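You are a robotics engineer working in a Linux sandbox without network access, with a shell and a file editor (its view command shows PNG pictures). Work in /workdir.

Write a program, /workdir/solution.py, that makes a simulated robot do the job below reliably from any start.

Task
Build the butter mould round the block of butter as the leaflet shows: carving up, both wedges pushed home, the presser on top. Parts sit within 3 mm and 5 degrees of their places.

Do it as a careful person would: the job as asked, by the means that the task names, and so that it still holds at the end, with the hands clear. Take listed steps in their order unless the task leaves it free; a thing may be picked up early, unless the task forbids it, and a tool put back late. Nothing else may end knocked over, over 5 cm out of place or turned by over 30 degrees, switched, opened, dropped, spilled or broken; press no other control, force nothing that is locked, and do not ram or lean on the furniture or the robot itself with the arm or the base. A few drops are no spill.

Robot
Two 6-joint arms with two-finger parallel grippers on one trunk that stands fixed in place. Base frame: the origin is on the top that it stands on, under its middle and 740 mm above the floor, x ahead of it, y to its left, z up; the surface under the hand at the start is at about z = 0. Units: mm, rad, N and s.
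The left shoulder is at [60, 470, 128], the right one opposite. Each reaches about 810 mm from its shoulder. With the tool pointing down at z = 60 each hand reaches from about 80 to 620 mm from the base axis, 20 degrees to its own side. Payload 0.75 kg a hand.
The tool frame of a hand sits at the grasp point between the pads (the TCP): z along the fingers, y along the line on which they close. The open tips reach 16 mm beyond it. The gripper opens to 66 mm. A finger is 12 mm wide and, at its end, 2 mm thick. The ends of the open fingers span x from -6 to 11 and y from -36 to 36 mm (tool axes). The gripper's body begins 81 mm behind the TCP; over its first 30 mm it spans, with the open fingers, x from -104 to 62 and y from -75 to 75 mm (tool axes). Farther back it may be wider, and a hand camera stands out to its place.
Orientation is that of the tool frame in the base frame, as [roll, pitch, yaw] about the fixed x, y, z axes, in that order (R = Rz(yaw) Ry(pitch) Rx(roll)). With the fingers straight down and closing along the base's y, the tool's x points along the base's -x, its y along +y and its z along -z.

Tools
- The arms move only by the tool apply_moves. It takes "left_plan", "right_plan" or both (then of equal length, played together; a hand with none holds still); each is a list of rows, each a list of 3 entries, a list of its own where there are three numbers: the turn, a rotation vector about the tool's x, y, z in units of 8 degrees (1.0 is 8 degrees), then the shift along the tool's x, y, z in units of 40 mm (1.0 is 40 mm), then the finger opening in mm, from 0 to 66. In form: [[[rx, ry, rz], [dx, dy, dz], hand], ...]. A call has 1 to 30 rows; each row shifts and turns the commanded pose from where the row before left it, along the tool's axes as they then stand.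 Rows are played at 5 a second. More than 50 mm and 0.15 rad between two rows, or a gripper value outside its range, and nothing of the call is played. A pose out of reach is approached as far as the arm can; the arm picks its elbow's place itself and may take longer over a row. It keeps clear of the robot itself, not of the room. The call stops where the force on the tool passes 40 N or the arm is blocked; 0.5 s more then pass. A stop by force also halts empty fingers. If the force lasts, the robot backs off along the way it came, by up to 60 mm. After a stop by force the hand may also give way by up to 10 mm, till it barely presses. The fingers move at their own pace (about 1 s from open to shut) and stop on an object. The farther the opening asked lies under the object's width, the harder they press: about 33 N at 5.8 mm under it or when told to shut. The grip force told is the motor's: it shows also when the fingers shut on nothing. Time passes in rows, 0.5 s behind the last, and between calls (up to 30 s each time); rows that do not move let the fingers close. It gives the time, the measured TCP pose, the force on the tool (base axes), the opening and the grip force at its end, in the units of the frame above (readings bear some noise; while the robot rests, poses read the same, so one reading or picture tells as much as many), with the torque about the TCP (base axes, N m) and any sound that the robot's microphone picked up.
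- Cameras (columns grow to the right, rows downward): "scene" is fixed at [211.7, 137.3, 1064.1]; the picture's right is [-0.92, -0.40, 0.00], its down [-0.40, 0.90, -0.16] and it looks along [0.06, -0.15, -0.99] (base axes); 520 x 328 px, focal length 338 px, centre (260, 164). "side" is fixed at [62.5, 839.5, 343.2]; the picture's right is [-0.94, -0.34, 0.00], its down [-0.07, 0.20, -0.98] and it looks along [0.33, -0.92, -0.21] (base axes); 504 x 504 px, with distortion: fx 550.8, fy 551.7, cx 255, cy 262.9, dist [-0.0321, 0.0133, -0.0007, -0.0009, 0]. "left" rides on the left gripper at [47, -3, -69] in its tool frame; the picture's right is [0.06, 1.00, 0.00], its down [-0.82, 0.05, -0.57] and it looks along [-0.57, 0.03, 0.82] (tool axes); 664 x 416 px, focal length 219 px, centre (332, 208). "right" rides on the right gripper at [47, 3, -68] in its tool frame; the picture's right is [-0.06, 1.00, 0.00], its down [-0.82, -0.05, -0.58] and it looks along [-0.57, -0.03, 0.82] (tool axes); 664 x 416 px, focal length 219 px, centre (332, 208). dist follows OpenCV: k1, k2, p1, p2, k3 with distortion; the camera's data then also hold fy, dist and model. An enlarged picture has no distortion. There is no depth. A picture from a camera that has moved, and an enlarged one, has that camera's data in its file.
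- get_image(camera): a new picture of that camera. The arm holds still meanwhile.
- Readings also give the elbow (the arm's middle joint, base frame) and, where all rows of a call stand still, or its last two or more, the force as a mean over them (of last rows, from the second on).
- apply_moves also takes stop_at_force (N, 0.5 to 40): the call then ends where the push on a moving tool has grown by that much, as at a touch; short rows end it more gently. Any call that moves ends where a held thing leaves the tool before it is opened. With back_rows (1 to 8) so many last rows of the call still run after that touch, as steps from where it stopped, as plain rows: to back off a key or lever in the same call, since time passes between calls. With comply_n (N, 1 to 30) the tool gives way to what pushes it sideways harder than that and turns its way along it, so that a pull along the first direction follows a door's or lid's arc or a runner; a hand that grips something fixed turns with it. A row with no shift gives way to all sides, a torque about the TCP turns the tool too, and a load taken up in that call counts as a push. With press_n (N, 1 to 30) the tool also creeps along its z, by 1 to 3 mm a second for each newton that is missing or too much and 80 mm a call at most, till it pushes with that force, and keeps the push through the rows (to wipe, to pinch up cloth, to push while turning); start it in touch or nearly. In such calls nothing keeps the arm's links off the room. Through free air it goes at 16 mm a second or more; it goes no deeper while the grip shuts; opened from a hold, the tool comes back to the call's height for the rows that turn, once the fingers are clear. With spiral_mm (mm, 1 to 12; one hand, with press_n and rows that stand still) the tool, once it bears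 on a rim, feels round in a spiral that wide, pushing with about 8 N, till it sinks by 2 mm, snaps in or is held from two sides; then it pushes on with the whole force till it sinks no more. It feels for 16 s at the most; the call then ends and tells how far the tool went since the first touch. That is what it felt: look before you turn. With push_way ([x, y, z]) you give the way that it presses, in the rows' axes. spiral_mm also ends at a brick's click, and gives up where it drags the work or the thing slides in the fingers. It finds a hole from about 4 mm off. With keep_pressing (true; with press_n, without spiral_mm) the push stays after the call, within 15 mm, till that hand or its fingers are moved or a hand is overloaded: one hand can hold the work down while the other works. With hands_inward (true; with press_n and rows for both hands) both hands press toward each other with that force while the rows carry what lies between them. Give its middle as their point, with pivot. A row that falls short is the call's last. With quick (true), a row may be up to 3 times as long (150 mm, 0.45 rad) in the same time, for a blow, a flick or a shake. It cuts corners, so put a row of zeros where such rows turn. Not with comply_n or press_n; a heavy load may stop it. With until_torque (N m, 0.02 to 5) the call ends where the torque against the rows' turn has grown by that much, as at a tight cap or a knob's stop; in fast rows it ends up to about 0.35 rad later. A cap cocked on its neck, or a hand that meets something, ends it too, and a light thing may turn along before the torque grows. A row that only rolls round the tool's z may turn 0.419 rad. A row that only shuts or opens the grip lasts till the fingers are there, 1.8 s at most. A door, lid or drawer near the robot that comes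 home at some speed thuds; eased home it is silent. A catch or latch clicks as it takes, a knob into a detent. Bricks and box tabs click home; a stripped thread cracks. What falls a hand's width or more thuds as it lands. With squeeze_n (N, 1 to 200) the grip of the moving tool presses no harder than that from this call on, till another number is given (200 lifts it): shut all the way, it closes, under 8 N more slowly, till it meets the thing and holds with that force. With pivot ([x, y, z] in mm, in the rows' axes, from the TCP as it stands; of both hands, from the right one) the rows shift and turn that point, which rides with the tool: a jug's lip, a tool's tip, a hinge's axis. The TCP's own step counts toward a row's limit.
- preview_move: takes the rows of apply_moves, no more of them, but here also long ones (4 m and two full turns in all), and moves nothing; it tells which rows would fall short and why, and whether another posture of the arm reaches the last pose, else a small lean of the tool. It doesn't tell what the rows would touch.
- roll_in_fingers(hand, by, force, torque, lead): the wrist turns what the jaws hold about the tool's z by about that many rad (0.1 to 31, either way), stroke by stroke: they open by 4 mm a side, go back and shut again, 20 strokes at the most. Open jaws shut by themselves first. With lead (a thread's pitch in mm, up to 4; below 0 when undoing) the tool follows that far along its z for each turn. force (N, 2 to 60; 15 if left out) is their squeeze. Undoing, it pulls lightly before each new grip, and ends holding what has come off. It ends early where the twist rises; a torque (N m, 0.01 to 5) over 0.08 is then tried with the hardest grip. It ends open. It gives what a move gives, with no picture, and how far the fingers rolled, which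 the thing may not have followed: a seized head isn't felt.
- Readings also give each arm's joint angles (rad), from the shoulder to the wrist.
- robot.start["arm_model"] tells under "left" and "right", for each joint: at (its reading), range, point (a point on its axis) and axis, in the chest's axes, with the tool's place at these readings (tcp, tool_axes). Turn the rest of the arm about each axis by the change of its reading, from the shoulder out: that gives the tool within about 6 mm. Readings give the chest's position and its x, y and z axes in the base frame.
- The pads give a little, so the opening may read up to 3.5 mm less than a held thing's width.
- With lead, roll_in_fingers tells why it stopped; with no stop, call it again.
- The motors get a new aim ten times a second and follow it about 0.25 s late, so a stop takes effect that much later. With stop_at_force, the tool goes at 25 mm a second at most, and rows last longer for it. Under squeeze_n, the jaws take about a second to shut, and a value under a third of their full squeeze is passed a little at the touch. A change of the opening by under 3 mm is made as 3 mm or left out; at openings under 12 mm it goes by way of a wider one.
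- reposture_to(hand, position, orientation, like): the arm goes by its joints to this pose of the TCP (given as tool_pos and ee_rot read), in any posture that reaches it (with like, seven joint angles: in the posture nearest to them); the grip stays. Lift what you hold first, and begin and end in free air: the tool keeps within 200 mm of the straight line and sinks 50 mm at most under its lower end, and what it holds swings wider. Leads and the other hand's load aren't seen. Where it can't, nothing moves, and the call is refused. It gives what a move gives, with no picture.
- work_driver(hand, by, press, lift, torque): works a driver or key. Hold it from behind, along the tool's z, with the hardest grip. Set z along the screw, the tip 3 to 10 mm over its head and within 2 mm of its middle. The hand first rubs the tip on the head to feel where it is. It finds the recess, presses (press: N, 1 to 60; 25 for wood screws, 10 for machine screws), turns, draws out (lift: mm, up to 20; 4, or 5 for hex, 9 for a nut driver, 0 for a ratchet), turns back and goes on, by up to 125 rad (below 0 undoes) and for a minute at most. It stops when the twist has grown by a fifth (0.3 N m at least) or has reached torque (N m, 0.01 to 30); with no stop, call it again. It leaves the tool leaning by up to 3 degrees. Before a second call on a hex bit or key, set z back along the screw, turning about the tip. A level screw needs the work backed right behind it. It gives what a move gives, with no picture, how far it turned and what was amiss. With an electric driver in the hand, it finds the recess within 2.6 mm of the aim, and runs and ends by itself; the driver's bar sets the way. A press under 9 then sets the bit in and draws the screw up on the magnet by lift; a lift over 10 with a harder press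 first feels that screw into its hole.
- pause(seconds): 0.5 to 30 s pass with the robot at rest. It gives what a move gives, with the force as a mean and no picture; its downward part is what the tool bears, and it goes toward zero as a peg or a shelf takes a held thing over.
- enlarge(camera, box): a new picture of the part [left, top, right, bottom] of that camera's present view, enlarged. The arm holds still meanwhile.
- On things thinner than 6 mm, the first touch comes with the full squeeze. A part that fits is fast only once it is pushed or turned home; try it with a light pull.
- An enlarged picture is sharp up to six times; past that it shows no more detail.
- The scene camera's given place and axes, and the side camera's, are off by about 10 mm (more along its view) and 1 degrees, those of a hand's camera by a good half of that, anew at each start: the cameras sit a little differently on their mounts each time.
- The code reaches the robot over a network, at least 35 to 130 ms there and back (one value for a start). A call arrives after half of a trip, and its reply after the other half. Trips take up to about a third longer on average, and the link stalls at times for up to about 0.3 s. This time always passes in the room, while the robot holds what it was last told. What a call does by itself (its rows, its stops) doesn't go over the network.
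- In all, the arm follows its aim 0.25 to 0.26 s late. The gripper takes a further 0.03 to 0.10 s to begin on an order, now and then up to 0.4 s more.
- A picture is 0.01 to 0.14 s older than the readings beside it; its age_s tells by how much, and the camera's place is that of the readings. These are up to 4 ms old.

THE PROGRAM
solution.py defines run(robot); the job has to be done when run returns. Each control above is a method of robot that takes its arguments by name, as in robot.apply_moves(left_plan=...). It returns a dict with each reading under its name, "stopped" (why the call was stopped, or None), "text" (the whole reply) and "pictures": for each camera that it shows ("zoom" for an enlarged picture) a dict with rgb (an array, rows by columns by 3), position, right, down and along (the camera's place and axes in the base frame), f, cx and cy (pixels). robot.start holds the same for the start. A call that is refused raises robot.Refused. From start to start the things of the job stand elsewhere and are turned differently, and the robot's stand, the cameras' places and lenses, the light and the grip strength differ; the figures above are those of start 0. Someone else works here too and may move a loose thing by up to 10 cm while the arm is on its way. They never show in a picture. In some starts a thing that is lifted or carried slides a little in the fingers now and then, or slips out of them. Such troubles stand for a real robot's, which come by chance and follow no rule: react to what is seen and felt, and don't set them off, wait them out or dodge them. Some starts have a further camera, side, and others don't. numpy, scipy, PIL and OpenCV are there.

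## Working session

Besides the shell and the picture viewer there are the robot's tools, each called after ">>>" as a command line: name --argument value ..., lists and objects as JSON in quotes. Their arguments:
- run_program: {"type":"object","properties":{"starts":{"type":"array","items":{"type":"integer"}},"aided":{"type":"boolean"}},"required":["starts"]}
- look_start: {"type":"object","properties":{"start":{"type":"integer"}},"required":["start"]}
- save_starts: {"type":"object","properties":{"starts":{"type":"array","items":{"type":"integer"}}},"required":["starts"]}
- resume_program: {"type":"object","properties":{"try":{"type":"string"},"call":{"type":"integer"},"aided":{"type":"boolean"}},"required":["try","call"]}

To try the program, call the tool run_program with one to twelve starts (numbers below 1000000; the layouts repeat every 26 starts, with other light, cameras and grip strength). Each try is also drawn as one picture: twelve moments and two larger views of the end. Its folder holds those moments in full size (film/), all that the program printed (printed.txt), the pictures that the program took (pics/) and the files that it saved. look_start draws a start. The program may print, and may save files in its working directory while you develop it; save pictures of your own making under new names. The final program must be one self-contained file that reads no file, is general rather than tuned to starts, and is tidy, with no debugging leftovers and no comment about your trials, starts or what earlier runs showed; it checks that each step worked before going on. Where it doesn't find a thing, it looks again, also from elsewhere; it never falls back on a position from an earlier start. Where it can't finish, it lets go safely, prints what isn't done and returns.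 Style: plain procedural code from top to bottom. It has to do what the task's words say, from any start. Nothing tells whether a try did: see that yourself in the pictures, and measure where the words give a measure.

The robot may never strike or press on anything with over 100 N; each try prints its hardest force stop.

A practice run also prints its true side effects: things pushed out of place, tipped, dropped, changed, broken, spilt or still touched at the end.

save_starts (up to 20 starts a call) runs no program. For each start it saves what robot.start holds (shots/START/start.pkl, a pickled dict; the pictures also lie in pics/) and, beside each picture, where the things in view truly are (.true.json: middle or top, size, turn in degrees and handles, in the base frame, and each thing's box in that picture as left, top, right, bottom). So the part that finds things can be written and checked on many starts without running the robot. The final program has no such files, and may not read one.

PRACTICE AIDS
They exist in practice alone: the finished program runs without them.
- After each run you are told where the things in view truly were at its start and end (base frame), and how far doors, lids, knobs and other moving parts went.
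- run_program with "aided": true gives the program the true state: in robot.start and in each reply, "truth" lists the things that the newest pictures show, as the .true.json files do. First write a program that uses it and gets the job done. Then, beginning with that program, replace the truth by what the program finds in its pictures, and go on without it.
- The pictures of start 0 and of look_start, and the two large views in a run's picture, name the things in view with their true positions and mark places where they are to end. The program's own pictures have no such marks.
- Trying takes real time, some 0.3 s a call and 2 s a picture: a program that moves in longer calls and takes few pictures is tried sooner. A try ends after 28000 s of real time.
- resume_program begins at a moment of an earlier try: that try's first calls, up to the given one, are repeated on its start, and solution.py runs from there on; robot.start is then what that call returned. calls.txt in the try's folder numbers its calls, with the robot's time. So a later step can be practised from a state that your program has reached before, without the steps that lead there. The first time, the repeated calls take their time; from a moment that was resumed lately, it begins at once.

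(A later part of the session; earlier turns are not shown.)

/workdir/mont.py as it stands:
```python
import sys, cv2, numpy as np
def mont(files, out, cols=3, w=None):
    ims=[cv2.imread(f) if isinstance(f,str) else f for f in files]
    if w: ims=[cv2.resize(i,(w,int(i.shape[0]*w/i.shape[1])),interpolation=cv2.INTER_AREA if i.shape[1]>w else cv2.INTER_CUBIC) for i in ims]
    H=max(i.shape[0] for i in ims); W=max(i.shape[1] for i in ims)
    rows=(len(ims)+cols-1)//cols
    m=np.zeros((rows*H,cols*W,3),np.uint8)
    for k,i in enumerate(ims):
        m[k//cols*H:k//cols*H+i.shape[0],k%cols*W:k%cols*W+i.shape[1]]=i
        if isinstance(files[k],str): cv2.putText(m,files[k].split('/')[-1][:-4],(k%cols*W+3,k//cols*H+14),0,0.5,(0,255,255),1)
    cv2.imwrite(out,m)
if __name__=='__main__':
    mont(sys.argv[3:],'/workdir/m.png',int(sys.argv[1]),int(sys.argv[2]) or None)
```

```bash
cd /workdir && cat src/40_motion.py src/50_look.py
```

```text
# ---------------------------------------------------------------- moving an arm

# q: the joints as read. aim: where the last order would leave them in free air. side: the way
# each joint last moved. bias: how the true tool pose is turned and shifted from the one read.
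ARM = {hand: dict(side=np.zeros(6), opening=66, bias=np.eye(4), load=None) for hand in HANDS}
LINK = {}


class Trouble(Exception):
    """A step did not work."""


def true_pose(hand, read):
    bias = ARM[hand]['bias']
    return frame(bias[:3, :3] @ read[:3, :3], read[:3, 3] + bias[:3, 3])


def read_pose(hand, tool):
    bias = ARM[hand]['bias']
    return frame(bias[:3, :3].T @ tool[:3, :3], tool[:3, 3] - bias[:3, 3])


def learn_bias(hand):
    tool, read = world(hand), ARM[hand]['read']
    ARM[hand]['bias'] = frame(tool[:3, :3] @ read[:3, :3].T, tool[:3, 3] - read[:3, 3])


def reach(hand, tool):
    """Joint readings at which the hand truly has this pose, or None."""
    return joints_for(hand, read_pose(hand, tool))


def note(reply):
    """Take over the readings of a reply."""
    for hand in HANDS:
        if hand + '_tool_pos' in reply:
            arm = ARM[hand]
            arm['q'] = np.delete(reply[hand + '_joint angles'], 2)
            arm['read'] = frame(Rotation.from_euler('xyz', reply[hand + '_ee_rot']).as_matrix(),
                                reply[hand + '_tool_pos'])
            arm['gap'], arm['force'] = reply[hand + '_finger_gap'], np.array(reply[hand + '_wrist_force'])
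            put(hand, None, true_pose(hand, arm['read']), GRIPPER)
            put(hand + ' finger 1', hand, shift(y=arm['gap'] / 2), FINGER)
            put(hand + ' finger 2', hand, shift(y=-arm['gap'] / 2), mirrored(FINGER, 1, -1)[len(FINGER):])


def order_for(hand, q, side):
    """The pose to command so that the joints come to rest at q, allowing for sag and friction."""
    upper, lower = np.sin(q[1] + 0.2), np.sin(q[1] + q[2])
    sag = np.array([0, 18 * upper + 12 * lower, 9.5 * lower, 0, 0, 0])
    play = np.array([3.6, 2.8, 2, 2.8, 2.3, 5]) + 0.4 * abs(sag)
    return tool_at(hand, q + (side * play - sag) / 1000)


def drive(hand, path, pace=1.0, **options):
    """Take the arm through a list of joint angles. Returns why it was stopped, or None."""
    arm = ARM[hand]
    orders = [order_for(hand, arm['aim'], arm['side'])]
    for q in path:
        moves = ((q - arm['aim']) * arm['side'] > 0) | (abs(q - arm['aim']) > 0.002)
        arm['side'] = np.where(moves, np.sign(q - arm['aim']), arm['side'])
        arm['aim'] = np.where(moves, q, arm['aim'])
        orders += between(orders[-1], order_for(hand, arm['aim'], arm['side']), 48 * pace, 0.145 * pace)
    rows = []
    for before, after in zip(orders, orders[1:] + orders[-1:]):
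        steps = to_steps(inv(before) @ after)
        rows.append([(steps[3:] / np.radians(8)).tolist(), (steps[:3] / 40).tolist(), arm['opening']])
    for some in np.array_split(np.arange(len(rows)), len(rows) // 30 + 1):
        reply = LINK['robot'].apply_moves(**{hand + '_plan': [rows[k] for k in some]}, **options)
        note(reply)
        if reply['stopped']:
            arm.update(aim=arm['q'], side=np.zeros(6))
            return reply['stopped']
    return None


def straight(hand, start, goal, mm=8):
    """Joint angles along the straight way between two tool poses, or None if it leaves the reach."""
    path = [reach(hand, tool) for tool in between(start, goal, mm, mm / 200)]
    if any(q is None for q in path) or abs(np.diff(path + path[-1:], axis=0)).max() > 0.5:
        return None
    return path


def aimed(hand):
    """The true pose that the hand is heading for."""
    return true_pose(hand, tool_at(hand, ARM[hand]['aim']))


def push_to(hand, goal, mm=8, **options):
    """Aim the hand at a pose along a straight line, even if something holds it back."""
    path = straight(hand, aimed(hand), goal, mm)
    if path is None:
        raise Trouble(f'the {hand} hand cannot reach that far')
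    return drive(hand, path, **options)


def go_to(hand, goal, mm=12, within=1.5):
    """Bring the hand to a pose through free air, in a straight line, and correct what it falls short."""
    arm = ARM[hand]
    points = np.array([[0, 0, 16], [0, 0, -30]])
    if arm['load']:
        points = carry(inv(world(hand)) @ world(arm['load']), foot_of(arm['load']))
    for _ in range(6):
        if push_to(hand, goal, mm):
            raise Trouble(f'the {hand} hand met something')
        if norm((carry(world(hand), points) - carry(goal, points)) * (1, 1, 0.6), axis=1).max() < within:
            return
        error = arm['q'] - arm['aim']
        arm['aim'] = arm['aim'] + 0.75 * error * (abs(error) > 0.002)


def set_fingers(hand, opening, **options):
    ARM[hand]['opening'] = float(opening)
    drive(hand, [], **options)


# ---------------------------------------------------------------- keeping clear

def box_points(box, spacing):
    """Points over the surface of a box."""
    axes = [np.linspace(low, high, int((high - low) / spacing) + 2) for low, high in np.reshape(box, (3, 2))]
    points = np.stack(np.meshgrid(*axes), -1).reshape(-1, 3)
    return points[np.any((points == points.min(0)) | (points == points.max(0)), 1)]


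def finger_points():
    rings = np.concatenate([np.linspace(low, high, count, endpoint=False) for low, high, count
                            in zip(FINGER_OUTLINES, FINGER_OUTLINES[1:], (7, 3, 2))])
    return np.r_[rings, (rings + np.roll(rings, 1, 1)) / 2].reshape(-1, 3)


FINGER_POINTS = finger_points()
BODY_POINTS = np.concatenate([box_points(box, 35) for box in GRIPPER_BOXES])
FIXED_BOXES = [(-50, 50, -50, 50, 0, 40), (-25, 25, -25, 25, 0, 1100)] + [
    (-40, 125, y - 65, y + 65, 0, 170) for y in (-470, 470)]


def jaw_points(opening):
    finger = FINGER_POINTS + (0, opening / 2, 0)
    return np.r_[finger, finger * (1, -1, 1)]


def hand_points(opening):
    return np.r_[jaw_points(opening)[::2], BODY_POINTS]


def thing_points(name, pose):
    return carry(pose, np.concatenate([box_points(box, 15) for box in BOXES[kind(name)]]))


def hand_boxes(tool, opening):
    boxes = list(GRIPPER_BOXES)
    for points in np.split(FINGER_POINTS[:len(FINGER_POINTS) // 2], 4):
        low, high = points.min(0) + (0, opening / 2, -6), points.max(0) + (2, opening / 2 + 2, 0)
        boxes += [(low[0], high[0], y0, y1, low[2], high[2]) for y0, y1 in ((low[1], high[1]), (-high[1], -low[1]))]
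    return [(tool, box) for box in boxes]


def arm_boxes(hand, q):
    elbow, wrist, _ = arm_links(hand, q)
    boxes = []
    for start, end in ((SHOULDER[hand], elbow), (elbow, wrist)):
        way = end - start
        pose = shift(*start) @ rot_z(np.arctan2(way[1], way[0])) @ rot_y(np.arctan2(norm(way[:2]), way[2]))
        boxes.append((pose, (-45, 45, -50, 50, -30, norm(way) + 35)))
    return boxes


def thing_boxes(names):
    return [(world(name), box) for name in names for box in BOXES[kind(name)]]


def surroundings(hand, leave_out=(), other_arm=True):
    """All that this hand has to keep clear of, as (pose, box)."""
    boxes = [(np.eye(4), box) for box in FIXED_BOXES]
    names = things()
    if other_arm:
        other = OTHER[hand]
        boxes += arm_boxes(other, ARM[other]['q']) + hand_boxes(world(other), ARM[other]['gap'])
        names += things(other)
    return boxes + thing_boxes(name for name in names if name not in leave_out)


def distance_to(boxes, points):
    """For each row of points, the least distance to the boxes."""
    least = np.full(len(points), 1e3)
    middle = points.mean(1)
    radius = norm(points - middle[:, None], axis=2).max()
    for pose, box in boxes:
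        low, high = np.array(box[::2]), np.array(box[1::2])
        centre, half = carry(pose, (low + high) / 2), (high - low) / 2
        near = norm(np.maximum(abs((middle - centre) @ pose[:3, :3]) - half, 0), axis=1) < radius + 60
        if near.any():
            out = abs((points[near] - centre) @ pose[:3, :3]) - half
            distance = np.sqrt(np.sum(np.maximum(out, 0) ** 2, 2)) + np.minimum(out.max(2), 0)
            least[near] = np.minimum(least[near], distance.min(1))
    return least


def clearance(hand, path, points, boxes, table=True):
    """For each posture, the room left round the arm and round these points of its tool."""
    links = [arm_links(hand, q) for q in path]
    outline = np.array([carry(true_pose(hand, tool), points) for _, _, tool in links])
    limbs = np.array([np.linspace(elbow, wrist, 7) for elbow, wrist, _ in links])
    room = np.minimum(distance_to(boxes, outline), distance_to(boxes, limbs) - 45)
    return np.minimum(room, outline[..., 2].min(1)) if table else room


def joint_line(start, goal, step=0.03):
    count = int(np.max(abs(goal - start) * (1, 1, 0.8, 0.5, 0.6, 0.3)) / step) + 1
    return list(np.linspace(start, goal, count + 1)[1:])


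def find_route(hand, goal):
    """Postures that lead from here to the goal with room to spare, or None."""
    arm = ARM[hand]
    points = hand_points(arm['gap'])
    if arm['load']:
        points = np.r_[points, thing_points(arm['load'], inv(world(hand)) @ world(arm['load']))]
    boxes, start = surroundings(hand), arm['q']
    ends = np.array([start, goal])
    room_at_ends = np.minimum(clearance(hand, ends, points, boxes), 25) - 2

    def is_free(a, b):
        """The wanted room is 25 mm, less only near the two ends."""
        line = np.array(joint_line(a, b))
        wanted = np.minimum((room_at_ends + 45 * norm(line[:, None] - ends, axis=2)).min(1), 25)
        return all(np.all(clearance(hand, line[k::4], points, boxes) > wanted[k::4])
                   for k in range(min(4, len(line))))

    trees = [[[start]], [[goal]]]
    for attempt in range(400):
        grown, other = trees[attempt % 2], trees[1 - attempt % 2]
        way = grown[0]
        if attempt:
            if attempt < 7 or RANDOM.random() < 0.5:
                way = grown[-1 if attempt < 7 else RANDOM.integers(len(grown))]
                rise = (0, 0, 45) if attempt < 7 else RANDOM.normal((0, 0, 35), 30)
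                step = joints_for(hand, shift(*rise) @ tool_at(hand, way[-1]))
            else:
                target = start + (goal - start) * RANDOM.random()
                target += RANDOM.normal((0, -0.3, 0, 0, 0, 0), (0.3, 0.35, 0.35, 0.15, 0.35, 0.4))
                target = np.clip(target, JOINT_LOW, JOINT_HIGH)
                way = min(grown, key=lambda branch: norm(branch[-1] - target))
                step = way[-1] + (target - way[-1]) * min(1, RANDOM.uniform(0.1, 0.7) / norm(target - way[-1]))
            if step is None or not is_free(way[-1], step):
                continue
            way = way + [step]
            grown.append(way)
        rest = min(other, key=lambda branch: norm(branch[-1] - way[-1]))
        if is_free(way[-1], rest[-1]):
            stops = (way + rest[::-1])[::-1 if attempt % 2 else 1]
            route = [stops.pop(0)]
            while stops:
                far = next((k for k in range(len(stops) - 1, 0, -1) if is_free(route[-1], stops[k])), 0)
                route.append(stops[far])
                stops = stops[far + 1:]
            return route
    return None


def travel(hand, goal):
    """Take the arm to a posture, round whatever is in the way."""
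    route = find_route(hand, goal)
    if route is None:
        raise Trouble(f'no clear way for the {hand} hand')
    path = []
    for start, end in zip(route, route[1:]):
        count = len(joint_line(start, end, 0.04 if ARM[hand]['load'] else 0.055)) + 2
        share = np.arange(1, count + 1) / count
        path += list(start + np.outer(share - 0.1 * np.sin(2 * np.pi * share), end - start))
    if drive(hand, path):
        raise Trouble(f'the {hand} hand met something')
    ARM[hand]['aim'] = ARM[hand]['q']


# ---------------------------------------------------------------- looking

HAND_LEEWAY = (5, 5, 5, 0.03, 0.03, 0.03)


def on_table(mm, rad):
    """The leeway of a thing that stays flat."""
    return mm, mm, 0.05, 0.001, 0.001, rad


def camera_pose(picture):
    u, _, v = np.linalg.svd(np.transpose([picture['right'], picture['down'], picture['along']]))
    return frame(u @ v, picture['position'])


def view_of(camera, picture):
    return dict(camera=camera + ' camera', rgb=np.asarray(picture['rgb'], np.float32), f=picture['f'],
                centre=np.array([picture['cx'], picture['cy']]))


def zoom_box(whole, points, margin):
    """The part of a camera's whole view that holds these points, with a margin in mm round them."""
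    size = np.array(whole['rgb'].shape[1::-1])
    pixels, depth = project(whole, points)
    border = margin * whole['f'] / np.maximum(depth, 30)[:, None] + 3
    low, high = np.clip((pixels - border).min(0), 0, size), np.clip((pixels + border).max(0), 0, size)
    half = size * np.clip(max((high - low) / size), 1 / 6, 1) / 2
    middle = np.clip((low + high) / 2, half, size - half)
    return np.r_[middle - half, middle + half].round().astype(int).tolist()


def take(camera, points=None, margin=0):
    """A new picture, enlarged round the points if there are any."""
    robot = LINK['robot']
    if points is None:
        picture = robot.get_image(camera=camera)['pictures'][camera]
    else:
        box = zoom_box(view_of(camera, robot.start['pictures'][camera]), points, margin)
        picture = robot.enlarge(camera=camera, box=box)['pictures']['zoom']
    if camera in HANDS:
        ARM[camera]['read'] = camera_pose(picture) @ inv(ARM[camera]['mount'])
        NODES[camera]['pose'] = true_pose(camera, ARM[camera]['read'])
    return view_of(camera, picture)


def wake(robot):
    """Read the start, and find out from the fingers how each hand's camera sits."""
    LINK['robot'] = robot
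    note(robot.start)
    put('scene camera', None, camera_pose(robot.start['pictures']['scene']))
    for hand in HANDS:
        arm, camera = ARM[hand], hand + ' camera'
        arm['aim'] = arm['q']
        arm['mount'] = inv(arm['read']) @ camera_pose(robot.start['pictures'][hand])
        put(camera, hand, arm['mount'])
        tips = carry(world(hand), np.array([[0, y, z] for y in (-45, 45) for z in (16, -20)]))
        sights = [(take(hand, tips, 15), [hand + ' finger 1', hand + ' finger 2'])]
        motion = best_motion(sights, world(hand), steps_grid(x=(14, 1.4), y=(14, 1.4), z=(14, 2)), 1.1)
        move_node(camera, inv(motion) @ world(camera))
        fit(sights, {camera: (5, 5, 5, 0.006, 0.006, 0.006)}, (8, 5, 3, 2, 1.5, 1), {camera: arm['mount']})


def lock_on(hand, view, names, doubt):
    """Shift the hand's supposed pose so that the things roughly match its picture."""
    points = corners_of(names)
    middle, eye = points.mean(0), world(hand + ' camera')
    way = (middle - eye[:3, 3]) / norm(middle - eye[:3, 3])
    side = np.cross(eye[:3, 1], way)
    pivot = frame(np.c_[side / norm(side), np.cross(way, side) / norm(side), way], middle)
    for extent in (doubt, doubt / 4):
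        steps = steps_grid(x=(extent, extent / 7), y=(extent, extent / 7), z=(extent / 2, extent / 2),
                           rz=(extent / 300, extent / 900))
        move_node(hand, inv(best_motion([(view, names)], pivot, steps, extent / 10 + 0.3)) @ world(hand))


def base_of(name):
    """The thing on the table that this one stands in or on."""
    while NODES[name]['parent'] is not None:
        name = NODES[name]['parent']
    return name


def examine(hand, name, doubt):
    """Look at a thing and what it stands in, with a hand's camera. Returns the share of its edges found."""
    base = base_of(name)
    names = things(base)
    free = {hand: HAND_LEEWAY, base: on_table(doubt / 2, doubt / 200)}
    if name != base:
        free[name] = (0.7, 0.7, 0.5, 0.01, 0.005, 0.005)
    view = take(hand, corners_of(names), doubt + 5)
    before = {node: NODES[node]['pose'] for node in free}
    if doubt > 5:
        lock_on(hand, view, names, doubt)
    share = fit([(view, names)], free, expected=before)
    if min(share[name], share[base]) < 0.4:
        for node, pose in before.items():
            NODES[node]['pose'] = pose
    learn_bias(hand)
    return min(share[name], share[base])


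def watch(hand, part, doubt=0, helped=True):
    """Look at a part and at the mould with both hands. Returns the share of the part's edges found."""
    mould = [name for name in things('bed') if name != part]
    held = ARM[hand]['load'] == part
    hands = HANDS if helped else (hand,)
    sights = [(take(each, corners_of(mould + [part]), doubt + 8), mould + [part]) for each in hands]
    free = {each: HAND_LEEWAY for each in hands} | {'bed': on_table(1, 0.005)}
    free |= {hand + ' grip': (2, 0.5, 2, 0.025, 0.04, 0.015)} if held else {part: (2, 2, 2, 0.02, 0.02, 0.03)}
    before = {node: NODES[node]['pose'] for node in free}
    if doubt:
        lock_on(hand, sights[hands.index(hand)][0], mould, doubt)
    share = fit(sights, free, expected=before)
    for each in hands:
        learn_bias(each)
    return min(share[part], share['bed'])
```

```bash
cd /workdir && cat src/70_plan.py src/80_work.py dev/dbg.py dev/exp3.py
```

```text
# ---------------------------------------------------------------- how the parts go together

HALF_TURN = rot_z(np.pi)
PAD = shift(3.5, 0, 13)
# For each kind of part, in the leaflet's order:
#   seats    its places on the bed
#   entry    heights over the seat at which it is lined up on its way down
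#   grips    (places along it, height, turns of the jaws, width between them)
#   lift     how far it goes straight up when it is taken
#   squeeze  the grip force
PARTS = {
    'plate': dict(seats=[shift(z=18)], entry=(11,), lift=25, squeeze=200,
                  grips=[((0, 15, 30, 42), 8, (0,), 58)]),
    'butter': dict(seats=[shift(z=33)], entry=(5,), lift=25, squeeze=5.5,
                   grips=[((0,), 32, (0,), 53)]),
    'side board': dict(seats=[turn @ shift(y=36, z=12) for turn in (np.eye(4), HALF_TURN)], entry=(70, 9), lift=35,
                       squeeze=200, grips=[((0, 22, 44), 72, (0,), 12)]),
    'end board': dict(seats=[shift(x=x, z=18) @ rot_z(np.pi / 2) for x in (-65, 65)], entry=(83,), lift=35,
                      squeeze=200, grips=[((0, 11, 22), 68, (0,), 10)]),
    'wedge': dict(seats=[turn @ shift(y=45, z=21) @ rot_x(-0.058) for turn in (np.eye(4), HALF_TURN)],
                  entry=(81, 46), lift=45, squeeze=200, grips=[((0,), 87, (0,), 13), ((0,), 87, (90,), 24)]),
    'tie bar': dict(seats=[shift(x=x, z=97) @ rot_z(np.pi / 2) for x in (-80.3, 80.3)], entry=(23,), lift=25,
                    squeeze=200, grips=[((0, 10, 20), 8, (0,), 16)]),
    'presser': dict(seats=[shift(z=77)], entry=(24,), lift=25, squeeze=200,
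                    grips=[((0,), 47, (0, 45, 90, 135), 32)]),
}


def ways_round(part, seat):
    """A side board has its grooves inward; every other part fits both ways round."""
    return [seat] if kind(part) == 'side board' else [seat, seat @ HALF_TURN]


def grasps(part):
    """The ways to hold a part, with the tool's pose in the part's axes, the most natural first."""
    found = []
    for places, height, turns, width in PARTS[kind(part)]['grips']:
        places = sorted({sign * place for place in places for sign in (-1, 1)})
        for place, turn, flip, lean in itertools.product(places, turns, (0, 180), range(-50, 51, 10)):
            pose = shift(x=place, z=height) @ rot_z(np.radians(turn + flip)) @ rot_y(np.radians(lean))
            found.append(dict(pose=pose @ rot_x(np.pi) @ inv(PAD), width=width,
                              cost=(lean / 35) ** 2 + (place / 45) ** 2))
    return sorted(found, key=lambda grasp: grasp['cost'])


def opening_for(grasp, room):
    return min(66, grasp['width'] + 2 * room)


def strain(hand, tools, opening, boxes):
    """How awkward these tool poses are for the arm: near its limits or near things. Infinite if impossible."""
    path = [reach(hand, tool) for tool in tools]
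    if any(q is None for q in path) or np.ptp(path, axis=0).max() > 1.2:
        return np.inf
    stretch = min(q[2] for q in path)
    limit = min(np.minimum(JOINT_HIGH - q, q - JOINT_LOW).min() for q in path)
    if stretch < 0.5 or limit < 0.07:
        return np.inf
    room = min(clearance(hand, path, jaw_points(opening), boxes, False).min() + 2,
               clearance(hand, path, BODY_POINTS, boxes).min() - 8)
    if room < 4:
        return np.inf
    return (max(0, 12 - room) / 8) ** 2 + (max(0, 0.95 - stretch) / 0.35) ** 2 + (max(0, 0.2 - limit) / 0.15) ** 2


def backed(tool, distance):
    return tool @ shift(z=-distance)


def taking_strain(hand, part, pose, grasp, boxes):
    tool = pose @ grasp['pose']
    tools = [tool, backed(tool, 25), backed(tool, 55), shift(z=PARTS[kind(part)]['lift']) @ tool]
    return strain(hand, tools, opening_for(grasp, 11), boxes)


def seating_strain(hand, part, seat, grasp, boxes):
    tool = world('bed') @ seat @ grasp['pose']
    top = PARTS[kind(part)]['entry'][0] + 15
    tools = [tool, backed(tool, 30), shift(z=top / 2) @ tool, shift(z=top) @ tool]
    return strain(hand, tools, opening_for(grasp, 4), boxes)


def plan_direct(parts, seats):
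    """The best way for one hand to take one of these parts to one of these seats, or None."""
    best = dict(cost=6)
    for part, hand in itertools.product(parts, HANDS):
        boxes = surroundings(hand, [part], False)
        for grasp in grasps(part):
            if grasp['cost'] >= best['cost']:
                break
            taking = None
            for seat in (way for seat in seats for way in ways_round(part, seat)):
                cost = grasp['cost'] + seating_strain(hand, part, seat, grasp, boxes)
                if cost < best['cost'] and taking is None:
                    taking = taking_strain(hand, part, world(part), grasp, surroundings(hand, (), False))
                if cost < best['cost'] and cost + taking < best['cost']:
                    best = dict(cost=cost + taking, part=part, hand=hand, grasp=grasp, seat=seat)
    return best if 'part' in best else None


def lookouts(hand, target, boxes):
    """Postures from which a hand's camera sees a point, at most two from each side."""
    for bearing in np.radians(range(0, 360, 20)):
        for rise in np.radians((30, 48)):
            for distance, lean in itertools.product((250, 310, 380), np.radians((20, 5, 40))):
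                facing = shift(*target) @ rot_z(bearing)
                eye = carry(facing, distance * np.array([np.cos(rise), 0, np.sin(rise)]))
                tool = frame((facing @ rot_y(lean) @ rot_x(np.pi))[:3, :3], eye)
                q = reach(hand, tool @ shift(*-NODES[hand + ' camera']['pose'][:3, 3]))
                if q is not None and q[2] > 0.6 and clearance(hand, [q], hand_points(66), boxes)[0] > 35:
                    yield q
                    break


def blind_view(hand, points):
    """What an enlarged picture of these points would be like, without taking it."""
    view = view_of(hand, LINK['robot'].start['pictures'][hand])
    box = zoom_box(view, points, 8)
    scale = view['rgb'].shape[1] / (box[2] - box[0])
    return dict(view, f=view['f'] * scale, centre=(view['centre'] - box[:2]) * scale)


def plan_lookout(hand, part, seat, in_hand):
    """The posture from which the other hand best sees the part go into its seat, or None."""
    helper, entry = OTHER[hand], PARTS[kind(part)]['entry']
    kept = {name: dict(node) for name, node in NODES.items()}
    boxes = surroundings(helper, [part], False)
    for height in (entry[0] + 25, 0, entry[-1]):
        tool = shift(z=height) @ world('bed') @ seat @ inv(in_hand)
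        boxes += hand_boxes(tool, 40) + [(tool @ in_hand, BOXES[kind(part)][0])]
        if reach(hand, tool) is not None:
            boxes += arm_boxes(hand, reach(hand, tool))
    move_node(hand, tool)
    attach(part, None, tool @ in_hand)
    names = [name for name in things('bed') if name != part] + [part]
    points = corners_of(names)

    def knowledge(each):
        view = blind_view(each, points)
        marks = edge_marks(view, names, 12)
        slopes = sensitivity(view, marks, [part, hand, helper])
        return slopes.T * np.where(norm(marks['change'], axis=1) > 0.2, 1, 0.2) @ slopes

    known = knowledge(hand) + np.diag(np.tile(1 / np.array(HAND_LEEWAY) ** 2, 3))
    best = (np.inf, None)
    for q in lookouts(helper, (tool @ in_hand)[:3, 3] * (0.5, 0.5, 1) + world('bed')[:3, 3] / 2, boxes):
        move_node(helper, true_pose(helper, tool_at(helper, q)))
        doubt = np.diag(inv(known + knowledge(helper)))[:6] @ np.array([1, 1, 1, 50, 50, 50]) ** 2
        if doubt < best[0]:
            best = (doubt, q)
    NODES.update(kept)
    return best[1]


# ---------------------------------------------------------------- the work

PARKED = np.array([0, -0.3, 1.3, 0, 1.9, 0])


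def park(hand):
    if abs(ARM[hand]['q'] - PARKED).max() > 0.1:
        travel(hand, PARKED)


def travel_to(hand, tool):
    q = reach(hand, tool)
    if q is None:
        raise Trouble(f'the {hand} hand cannot reach that far')
    travel(hand, q)


def in_hand(hand):
    return inv(world(hand)) @ world(ARM[hand]['load'])


def close_on(hand, part, grasp):
    """Shut the jaws on a part and make sure that they have it."""
    arm = ARM[hand]
    set_fingers(hand, 0, squeeze_n=PARTS[kind(part)]['squeeze'])
    drive(hand, [arm['aim']] * 2)
    if not -4.5 < arm['gap'] - grasp['width'] < 2:
        raise Trouble(f'the {hand} hand did not get hold of the {kind(part)}')
    miss = to_steps(inv(PAD) @ inv(world(hand)) @ world(part) @ grasp['pose'] @ PAD)
    put(hand + ' grip', hand, PAD)
    attach(part, hand + ' grip', world(hand + ' grip') @ from_steps(miss * (1, 0, 1, 0.5, 1, 0))
           @ inv(grasp['pose'] @ PAD))
    arm['load'], arm['width'] = part, grasp['width']


def let_go(hand, parent):
    arm = ARM[hand]
    attach(arm['load'], parent)
    arm['load'] = None
    set_fingers(hand, min(66, arm['width'] + 8), squeeze_n=200)
    drive(hand, [arm['aim']] * 2)


def pick_up(hand, part, grasp):
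    set_fingers(hand, opening_for(grasp, 11))
    travel_to(hand, backed(world(part) @ grasp['pose'], 55))
    if examine(hand, part, 25) < 0.4:
        raise Trouble(f'the {kind(part)} is not where it was')
    for distance in (22, 7):
        go_to(hand, backed(world(part) @ grasp['pose'], distance))
        examine(hand, part, 4)
    go_to(hand, world(part) @ grasp['pose'])
    close_on(hand, part, grasp)
    push_to(hand, shift(z=PARTS[kind(part)]['lift']) @ aimed(hand), 5)


def misfit(part, seat):
    """How far the corners of a part's foot are from their places: sideways at most, and upward, each."""
    foot = foot_of(part)
    error = carry(inv(world('bed')) @ world(part), foot) - carry(seat, foot)
    return norm(error[:, :2], axis=1).max(), error[:, 2]


def over_seat(hand, seat, height):
    """The tool pose that holds the hand's load so high over its seat."""
    return world('bed') @ seat @ shift(z=height) @ inv(in_hand(hand))


def line_up(hand, part, seat, height, helped):
    for _ in range(4):
        go_to(hand, over_seat(hand, seat, height), 6, 1.2)
        watch(hand, part, 0, helped)
        sideways, upward = misfit(part, seat @ shift(z=height))
        if sideways < 1.5 and abs(upward).max() < 2.5:
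            return


def set_in(hand, part, seat):
    helper, entry = OTHER[hand], PARTS[kind(part)]['entry']
    lookout = plan_lookout(hand, part, seat, in_hand(hand))
    helped = lookout is not None
    if helped:
        set_fingers(helper, 66)
        travel(helper, lookout)
        examine(helper, 'bed', 30)
    travel_to(hand, over_seat(hand, seat, entry[0] + 15))
    watch(hand, part, 25, helped)
    for height in entry:
        line_up(hand, part, seat, height, helped)
    push_to(hand, over_seat(hand, seat, -3), 3)
    watch(hand, part, 0, helped)
    misfit(part, seat)
    print('   seated', part, ARM[hand]['force'])
    let_go(hand, 'bed')
    push_to(hand, backed(world(hand), 30), 6)
    watch(hand, part, 0, helped)
    misfit(part, seat)


# ---- development only
import pickle as _pickle
np.set_printoptions(precision=2, suppress=True, linewidth=200)
_N=[0]
def dump(sights, tag, k=1.5):
    ims=[]
    for view,names in sights:
        m=view.get('marks') or edge_marks(view,names)
        im=cv2.resize(np.clip(view['rgb'][...,::-1]*1.2,0,255).astype(np.uint8),None,fx=k,fy=k,interpolation=cv2.INTER_CUBIC)
        if len(m['node']):
            for i,p in enumerate(project(view,marks_in_world(m))[0]):
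                good='good' not in m or m['good'][i]
                cv2.circle(im,(int((p[0]*k-0.5)*16),int((p[1]*k-0.5)*16)),18,(0,255,0) if good else (0,0,255),-1,cv2.LINE_AA,4)
        ims.append(im)
    H=max(i.shape[0] for i in ims)
    cv2.imwrite(f'd{_N[0]:03d}_{tag.replace(" ","_")}.jpg',np.hstack([np.pad(i,((0,H-i.shape[0]),(0,0),(0,0))) for i in ims])); _N[0]+=1
def fmt(T):
    s=to_steps(T); return '[%.1f %.1f %.1f | %.2f %.2f %.2f]'%(*s[:3],*np.degrees(s[3:]))
TRUE={'butter mould bed':'bed','carved wheat plate':'plate','block of cold butter':'butter','grooved side board':'side board','end board':'end board','wedge':'wedge','tie bar':'tie bar','presser':'presser','wedge block':'wedge rack','short drying block':'short rack','long drying block':'long rack','butter slab':'slab'}
def from_truth(truth):
    cnt={}
    for t in truth:
        k=TRUE.get(t['name'])
        if not k: continue
        cnt[k]=cnt.get(k,0)+1
        name=k+' %d'%cnt[k] if k in('side board','end board','wedge','tie bar') else k
        put(name,None,shift(t['centre'][0],t['centre'][1],t['foot_top_z'][0])@rot_z(np.radians(t['yaw']+90*(k in('end board','tie bar')))))
def rack_truth():
    for n in list(NODES):
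        r={'side board':'long rack','end board':'short rack','wedge':'wedge rack'}.get(kind(n))
        if r and r in NODES: attach(n,r)
import time as _time
_fit=fit
def fit(sights,free,*a,**k):
    r=_fit(sights,free,*a,**k)
    if VERB[0]:
        dump(sights,'fit',1); print('  fit%03d'%(_N[0]-1),' '.join('%s:%.2f'%(n.replace(' ',''),v) for n,v in r.items()),*[h[0]+fmt(frame(world(h)[:3,:3]@ARM[h]['read'][:3,:3].T,world(h)[:3,3]-ARM[h]['read'][:3,3])) for h in HANDS if h in free])
    return r
VERB=[1]
_note=note
_CALLS=[0]
def note(reply):
    for k in reply:
        if 'sound' in k or 'hear' in k: print('  SOUND',k,reply[k])
    if reply.get('stopped'): print('  STOP',reply['stopped'])
    _note(reply)
_misfit=misfit
def misfit(part,seat):
    r=_misfit(part,seat); print('    misfit %.2f'%r[0],r[1],fmt(inv(seat)@inv(world('bed'))@world(part))); return r
_go_to=go_to; _push_to=push_to; _log=[]
def push_to(hand,goal,*a,**k):
    r=_push_to(hand,goal,*a,**k); _log.append('%.1f'%apart(world(hand),goal)[0]); return r
def go_to(hand,goal,*a,**k):
    _log.clear(); _go_to(hand,goal,*a,**k); print('    go',*_log)
_find_route=find_route
def find_route(hand,goal):
    t=_time.time(); r=_find_route(hand,goal)
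    if r is None or _time.time()-t>2:
        print('  ROUTE',hand,r and len(r),'%.1fs'%(_time.time()-t)); _pickle.dump((NODES,ARM,hand,goal),open('route%03d.pkl'%_N[0],'wb'))
    return r


def run(robot):
    wake(robot); from_truth(robot.start['truth']); rack_truth()
    for h in HANDS: park(h)
    for k,spec in PARTS.items():
        seats=list(spec['seats']); parts=[n for n in things() if kind(n)==k]
        while seats:
            t=_time.time(); p=plan_direct(parts,seats)
            print('PLAN',k,p and (p['part'],p['hand'],round(p['cost'],2),fmt(p['grasp']['pose']@PAD@rot_x(np.pi))),'%.1fs'%(_time.time()-t))
            if p is None: return
            park(OTHER[p['hand']])
            pick_up(p['hand'],p['part'],p['grasp']); set_in(p['hand'],p['part'],p['seat'])
            parts.remove(p['part']); seats=[s for s in seats if norm(s[:3,3]-p['seat'][:3,3])>5]
    for h in HANDS: park(h)
```

```bash
cd /workdir && ls runs runs/014_start10 | head -150; tail -80 runs/014_start10/printed.txt
```

```text
runs:
002_start0
003_start3
004_start3
005_start10
006_start10
007_start10
008_start10
009_start10
010_start10
011_start10
012_start10
013_start1
013_start34
013_start4
014_start10

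runs/014_start10:
calls.txt
d000_fit.jpg
d001_fit.jpg
d002_fit.jpg
d003_fit.jpg
d004_fit.jpg
d005_fit.jpg
d006_fit.jpg
d007_fit.jpg
d008_fit.jpg
d009_fit.jpg
d010_fit.jpg
d011_fit.jpg
d012_fit.jpg
d013_fit.jpg
d014_fit.jpg
d015_fit.jpg
d016_fit.jpg
d017_fit.jpg
d018_fit.jpg
d019_fit.jpg
d020_fit.jpg
d021_fit.jpg
d022_fit.jpg
d023_fit.jpg
d024_fit.jpg
d025_fit.jpg
d026_fit.jpg
d027_fit.jpg
d028_fit.jpg
d029_fit.jpg
d030_fit.jpg
d031_fit.jpg
d032_fit.jpg
d033_fit.jpg
d034_fit.jpg
d035_fit.jpg
d036_fit.jpg
d037_fit.jpg
d038_fit.jpg
d039_fit.jpg
d040_fit.jpg
d041_fit.jpg
d042_fit.jpg
d043_fit.jpg
d044_fit.jpg
d045_fit.jpg
d046_fit.jpg
d047_fit.jpg
d048_fit.jpg
d049_fit.jpg
d050_fit.jpg
d051_fit.jpg
d052_fit.jpg
d053_fit.jpg
d054_fit.jpg
d055_fit.jpg
d056_fit.jpg
d057_fit.jpg
d058_fit.jpg
d059_fit.jpg
d060_fit.jpg
d061_fit.jpg
d062_fit.jpg
d063_fit.jpg
d064_fit.jpg
d065_fit.jpg
d066_fit.jpg
d067_fit.jpg
d068_fit.jpg
d069_fit.jpg
d070_fit.jpg
d071_fit.jpg
d072_fit.jpg
d073_fit.jpg
d074_fit.jpg
film
film.png
pics
printed.txt
solution.py
    misfit 1.30 [-0.1   0.44  0.63  0.08] [0.8 0.7 0.3 | 0.89 -0.18 -0.22]
PLAN end board ('end board 1', 'right', np.float64(0.28), '[0.0 0.0 68.0 | -15.69 -0.00 179.32]') 2.2s
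  fit045 endboard1:0.92 endboard2:0.90 shortrack:0.70 r[-0.5 1.5 1.5 | 1.75 -1.53 -0.03]
    go 3.9 2.2
  fit046 endboard1:0.76 endboard2:0.82 shortrack:0.68 r[-0.4 1.5 1.6 | 1.50 -1.53 -0.04]
    go 1.5
  fit047 endboard1:0.81 endboard2:0.76 shortrack:0.70 r[-0.3 1.5 1.6 | 1.52 -1.46 -0.07]
    go 1.5
  fit048 bed:0.77 plate:0.00 butter:0.80 sideboard1:0.90 sideboard2:0.71 l[0.3 -10.5 6.4 | -3.71 -0.48 -0.58]
  fit049 bed:0.88 plate:0.00 butter:0.74 sideboard1:0.74 sideboard2:0.90 endboard1:0.75 l[0.4 -10.4 6.4 | -3.73 -0.43 -0.54] r[-3.3 1.7 3.2 | 2.61 -0.61 -1.75]
    go 1.9 1.8 1.8 1.7 1.8 1.8
  fit050 bed:0.90 plate:0.00 butter:0.44 sideboard1:0.75 sideboard2:0.91 endboard1:0.73 l[0.4 -10.2 6.1 | -3.83 -0.44 -0.50] r[-3.2 2.0 3.2 | 2.77 -0.65 -1.71]
    misfit 2.33 [0.56 0.42 0.42 0.56] [-0.6 2.2 0.5 | -0.01 0.11 0.02]
    go 1.8 1.2
  fit051 bed:0.90 plate:0.00 butter:0.59 sideboard1:0.73 sideboard2:0.92 endboard1:0.70 l[0.3 -10.3 6.3 | -3.78 -0.49 -0.48] r[-3.2 1.9 3.4 | 2.77 -0.62 -1.71]
    misfit 0.95 [1.72 1.98 1.93 1.66] [-0.9 -0.1 1.8 | -0.33 -0.22 0.04]
  fit052 bed:0.81 plate:0.00 butter:0.25 sideboard1:0.74 sideboard2:0.79 endboard1:0.87 l[0.4 -11.4 6.9 | -3.43 -0.53 -0.41] r[-2.8 2.9 3.0 | 2.80 -0.70 -1.68]
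    misfit 1.37 [-0.11  1.09  1.11 -0.09] [1.3 0.1 0.5 | 0.11 -1.00 -0.30]
   seated end board 1 [0.  0.8 4.5]
  fit053 bed:0.71 plate:0.00 butter:0.33 sideboard1:0.69 sideboard2:0.79 endboard1:0.69 l[0.6 -11.5 6.8 | -3.42 -0.48 -0.47] r[-2.8 2.5 3.1 | 2.73 -0.70 -1.71]
    misfit 1.47 [-0.11  0.87  0.89 -0.09] [1.3 0.3 0.4 | 0.10 -0.81 -0.33]
PLAN end board ('end board 2', 'right', np.float64(0.66), '[0.0 0.0 68.0 | -31.26 -0.00 177.27]') 0.9s
  fit054 endboard2:0.94 shortrack:0.95 r[-2.2 2.4 2.2 | 1.42 -1.58 -1.66]
    go 1.9 1.7 0.9
  fit055 endboard2:0.73 shortrack:0.96 r[-2.6 2.4 2.2 | 1.25 -1.70 -1.71]
    go 2.0 1.6
  fit056 endboard2:0.60 shortrack:0.96 r[-2.5 2.5 2.1 | 1.24 -1.72 -1.71]
    go 1.0
  fit057 bed:0.57 plate:0.45 butter:0.55 sideboard1:0.89 sideboard2:0.69 endboard1:0.88 l[0.6 -11.4 7.7 | -3.22 -1.16 -0.51]
  fit058 bed:0.68 plate:0.57 butter:0.62 sideboard1:0.73 sideboard2:0.85 endboard1:0.94 endboard2:0.71 l[0.5 -11.1 7.7 | -3.22 -1.13 -0.52] r[-1.1 -0.1 3.4 | 2.15 -0.59 -1.74]
    go 0.5
  fit059 bed:0.65 plate:0.47 butter:0.59 sideboard1:0.76 sideboard2:0.80 endboard1:0.95 endboard2:0.80 l[0.3 -11.0 7.6 | -3.25 -1.17 -0.49] r[-1.2 0.2 3.7 | 2.15 -0.66 -1.69]
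    misfit 1.25 [0.78 1.07 1.02 0.73] [-1.0 0.6 0.9 | -0.30 -0.24 -0.26]
  fit060 bed:0.49 plate:0.14 butter:0.73 sideboard1:0.69 sideboard2:0.58 endboard1:0.81 endboard2:0.71 l[0.9 -11.8 8.3 | -2.99 -1.19 -0.46] r[-1.6 0.6 4.5 | 1.53 -0.78 -1.40]
    misfit 1.66 [ 0.29 -0.13 -0.14  0.27] [-1.6 0.2 0.1 | -0.07 0.35 0.10]
   seated end board 2 [0.8 0.9 6.7]
  fit061 bed:0.48 plate:0.38 butter:0.73 sideboard1:0.74 sideboard2:0.65 endboard1:0.90 endboard2:0.81 l[0.9 -11.8 8.1 | -3.00 -1.15 -0.48] r[-0.8 0.9 3.6 | 1.85 -0.66 -1.36]
    misfit 1.64 [ 0.37 -0.05 -0.02  0.4 ] [-1.6 -0.2 0.2 | 0.17 0.34 0.02]
PLAN wedge ('wedge 1', 'right', np.float64(0.06), '[0.0 0.0 87.0 | -0.00 -0.00 90.00]') 0.8s
  fit062 wedge1:0.56 wedge2:0.57 wedgerack:0.53 r[-1.1 1.6 1.2 | 1.84 -1.82 -1.34]
    go 1.9 1.7 2.1 2.3 0.9
  fit063 wedge1:0.59 wedge2:0.49 wedgerack:0.61 r[-0.6 1.6 1.3 | 1.91 -1.54 -1.51]
    go 2.6 0.8
  fit064 wedge1:0.58 wedge2:0.51 wedgerack:0.56 r[-1.0 1.9 0.9 | 1.82 -1.76 -1.35]
    go 1.4
  fit065 bed:0.30 plate:0.00 butter:0.62 sideboard1:0.90 sideboard2:0.73 endboard1:0.90 endboard2:0.86 l[0.6 -12.0 4.6 | -1.44 0.29 -0.52]
  fit066 bed:0.75 plate:0.00 butter:0.44 sideboard1:0.57 sideboard2:0.24 endboard1:0.58 endboard2:0.60 wedge1:0.42 l[3.2 -15.1 12.3 | -1.26 0.26 -0.64] r[-2.4 -0.5 1.4 | 2.30 -0.60 -1.51]
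    go 1.3 1.7 1.5 1.6 1.6 1.8
  fit067 bed:0.68 plate:0.00 butter:0.31 sideboard1:0.58 sideboard2:0.30 endboard1:0.60 endboard2:0.62 wedge1:0.48 l[6.6 -15.4 14.8 | -0.54 1.28 -1.64] r[-2.8 -0.3 1.8 | 2.43 -0.64 -1.37]
    misfit 0.50 [1.24 1.26 1.31 1.29] [-0.2 -0.3 1.3 | 0.21 -0.03 0.12]
    go 2.3 1.3 1.6 1.9 2.0 2.0
  fit068 bed:0.48 plate:0.00 butter:0.32 sideboard1:0.52 sideboard2:0.13 endboard1:0.61 endboard2:0.56 wedge1:0.40 l[6.7 -17.2 14.8 | -0.10 1.00 -1.56] r[-4.1 0.3 2.2 | 2.36 -1.37 -1.22]
    misfit 1.82 [1.2  1.82 2.1  1.47] [1.0 1.6 1.6 | 1.23 -1.48 0.17]
    go 1.4
  fit069 bed:0.52 plate:0.00 butter:0.36 sideboard1:0.51 sideboard2:0.12 endboard1:0.63 endboard2:0.30 wedge1:0.40 l[6.5 -17.6 15.4 | 0.10 0.78 -1.65] r[-5.2 0.7 1.5 | 2.15 -2.04 -1.13]
    misfit 2.39 [0.2  0.42 0.36 0.14] [2.2 -0.8 0.3 | -0.25 -0.50 0.20]
    go 1.2 1.9 3.1 1.9 2.4 2.5
  fit070 bed:0.47 plate:0.00 butter:0.31 sideboard1:0.50 sideboard2:0.12 endboard1:0.63 endboard2:0.48 wedge1:0.38 l[6.8 -18.1 16.0 | 0.33 0.78 -1.81] r[-4.1 0.6 1.8 | 2.29 -1.62 -1.27]
    misfit 5.64 [1.18 0.75 0.39 0.81] [2.0 -5.2 1.1 | -1.61 1.01 -0.08]
    go 1.7 1.6
  fit071 bed:0.45 plate:0.00 butter:0.31 sideboard1:0.53 sideboard2:0.16 endboard1:0.63 endboard2:0.53 wedge1:0.41 l[6.3 -18.2 16.0 | 0.36 0.59 -1.74] r[-4.3 0.5 2.0 | 2.33 -1.38 -1.28]
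    misfit 1.68 [1.42 1.28 1.4  1.54] [1.7 0.3 1.4 | 0.52 0.33 0.01]
  fit072 bed:0.37 plate:0.00 butter:0.26 sideboard1:0.52 sideboard2:0.09 endboard1:0.63 endboard2:0.62 wedge1:0.46 l[4.7 -18.6 15.9 | 0.30 0.16 -1.40] r[-3.9 0.4 2.0 | 2.71 -1.21 -1.09]
    misfit 1.75 [-0.69 -0.63 -0.38 -0.45] [1.6 0.4 -0.6 | 1.08 -0.18 -0.32]
   seated wedge 1 [ 1.5 -0.1  2.2]
  fit073 bed:0.46 plate:0.00 butter:0.29 sideboard1:0.51 sideboard2:0.08 endboard1:0.66 endboard2:0.58 wedge1:0.24 l[3.5 -19.1 15.2 | 0.26 -0.25 -1.08] r[-3.9 0.0 1.9 | 2.51 -1.26 -1.16]
    misfit 1.60 [-0.64 -0.57 -0.28 -0.35] [1.6 0.1 -0.5 | 1.27 -0.18 -0.15]
PLAN wedge ('wedge 2', 'right', np.float64(0.99), '[0.0 0.0 87.0 | 23.51 -23.51 87.75]') 0.5s
  fit074 wedge2:0.26 wedgerack:0.47 r[-4.2 0.8 6.6 | 2.53 -1.35 -1.05]
Traceback (most recent call last):
  File "solution.py", line 1196, in run
    pick_up(p['hand'],p['part'],p['grasp']); set_in(p['hand'],p['part'],p['seat'])
    ~~~~~~~^^^^^^^^^^^^^^^^^^^^^^^^^^^^^^^^
  File "solution.py", line 1072, in pick_up
    raise Trouble(f'the {kind(part)} is not where it was')
<run_path>.Trouble: the wedge is not where it was
```

```bash
cd /workdir && python3 mont.py 2 1800 runs/014_start10/d061_fit.jpg runs/014_start10/d065_fit.jpg runs/014_start10/d066_fit.jpg runs/014_start10/d072_fit.jpg runs/014_start10/d062_fit.jpg runs/014_start10/d074_fit.jpg
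```

```text
(no output)
```

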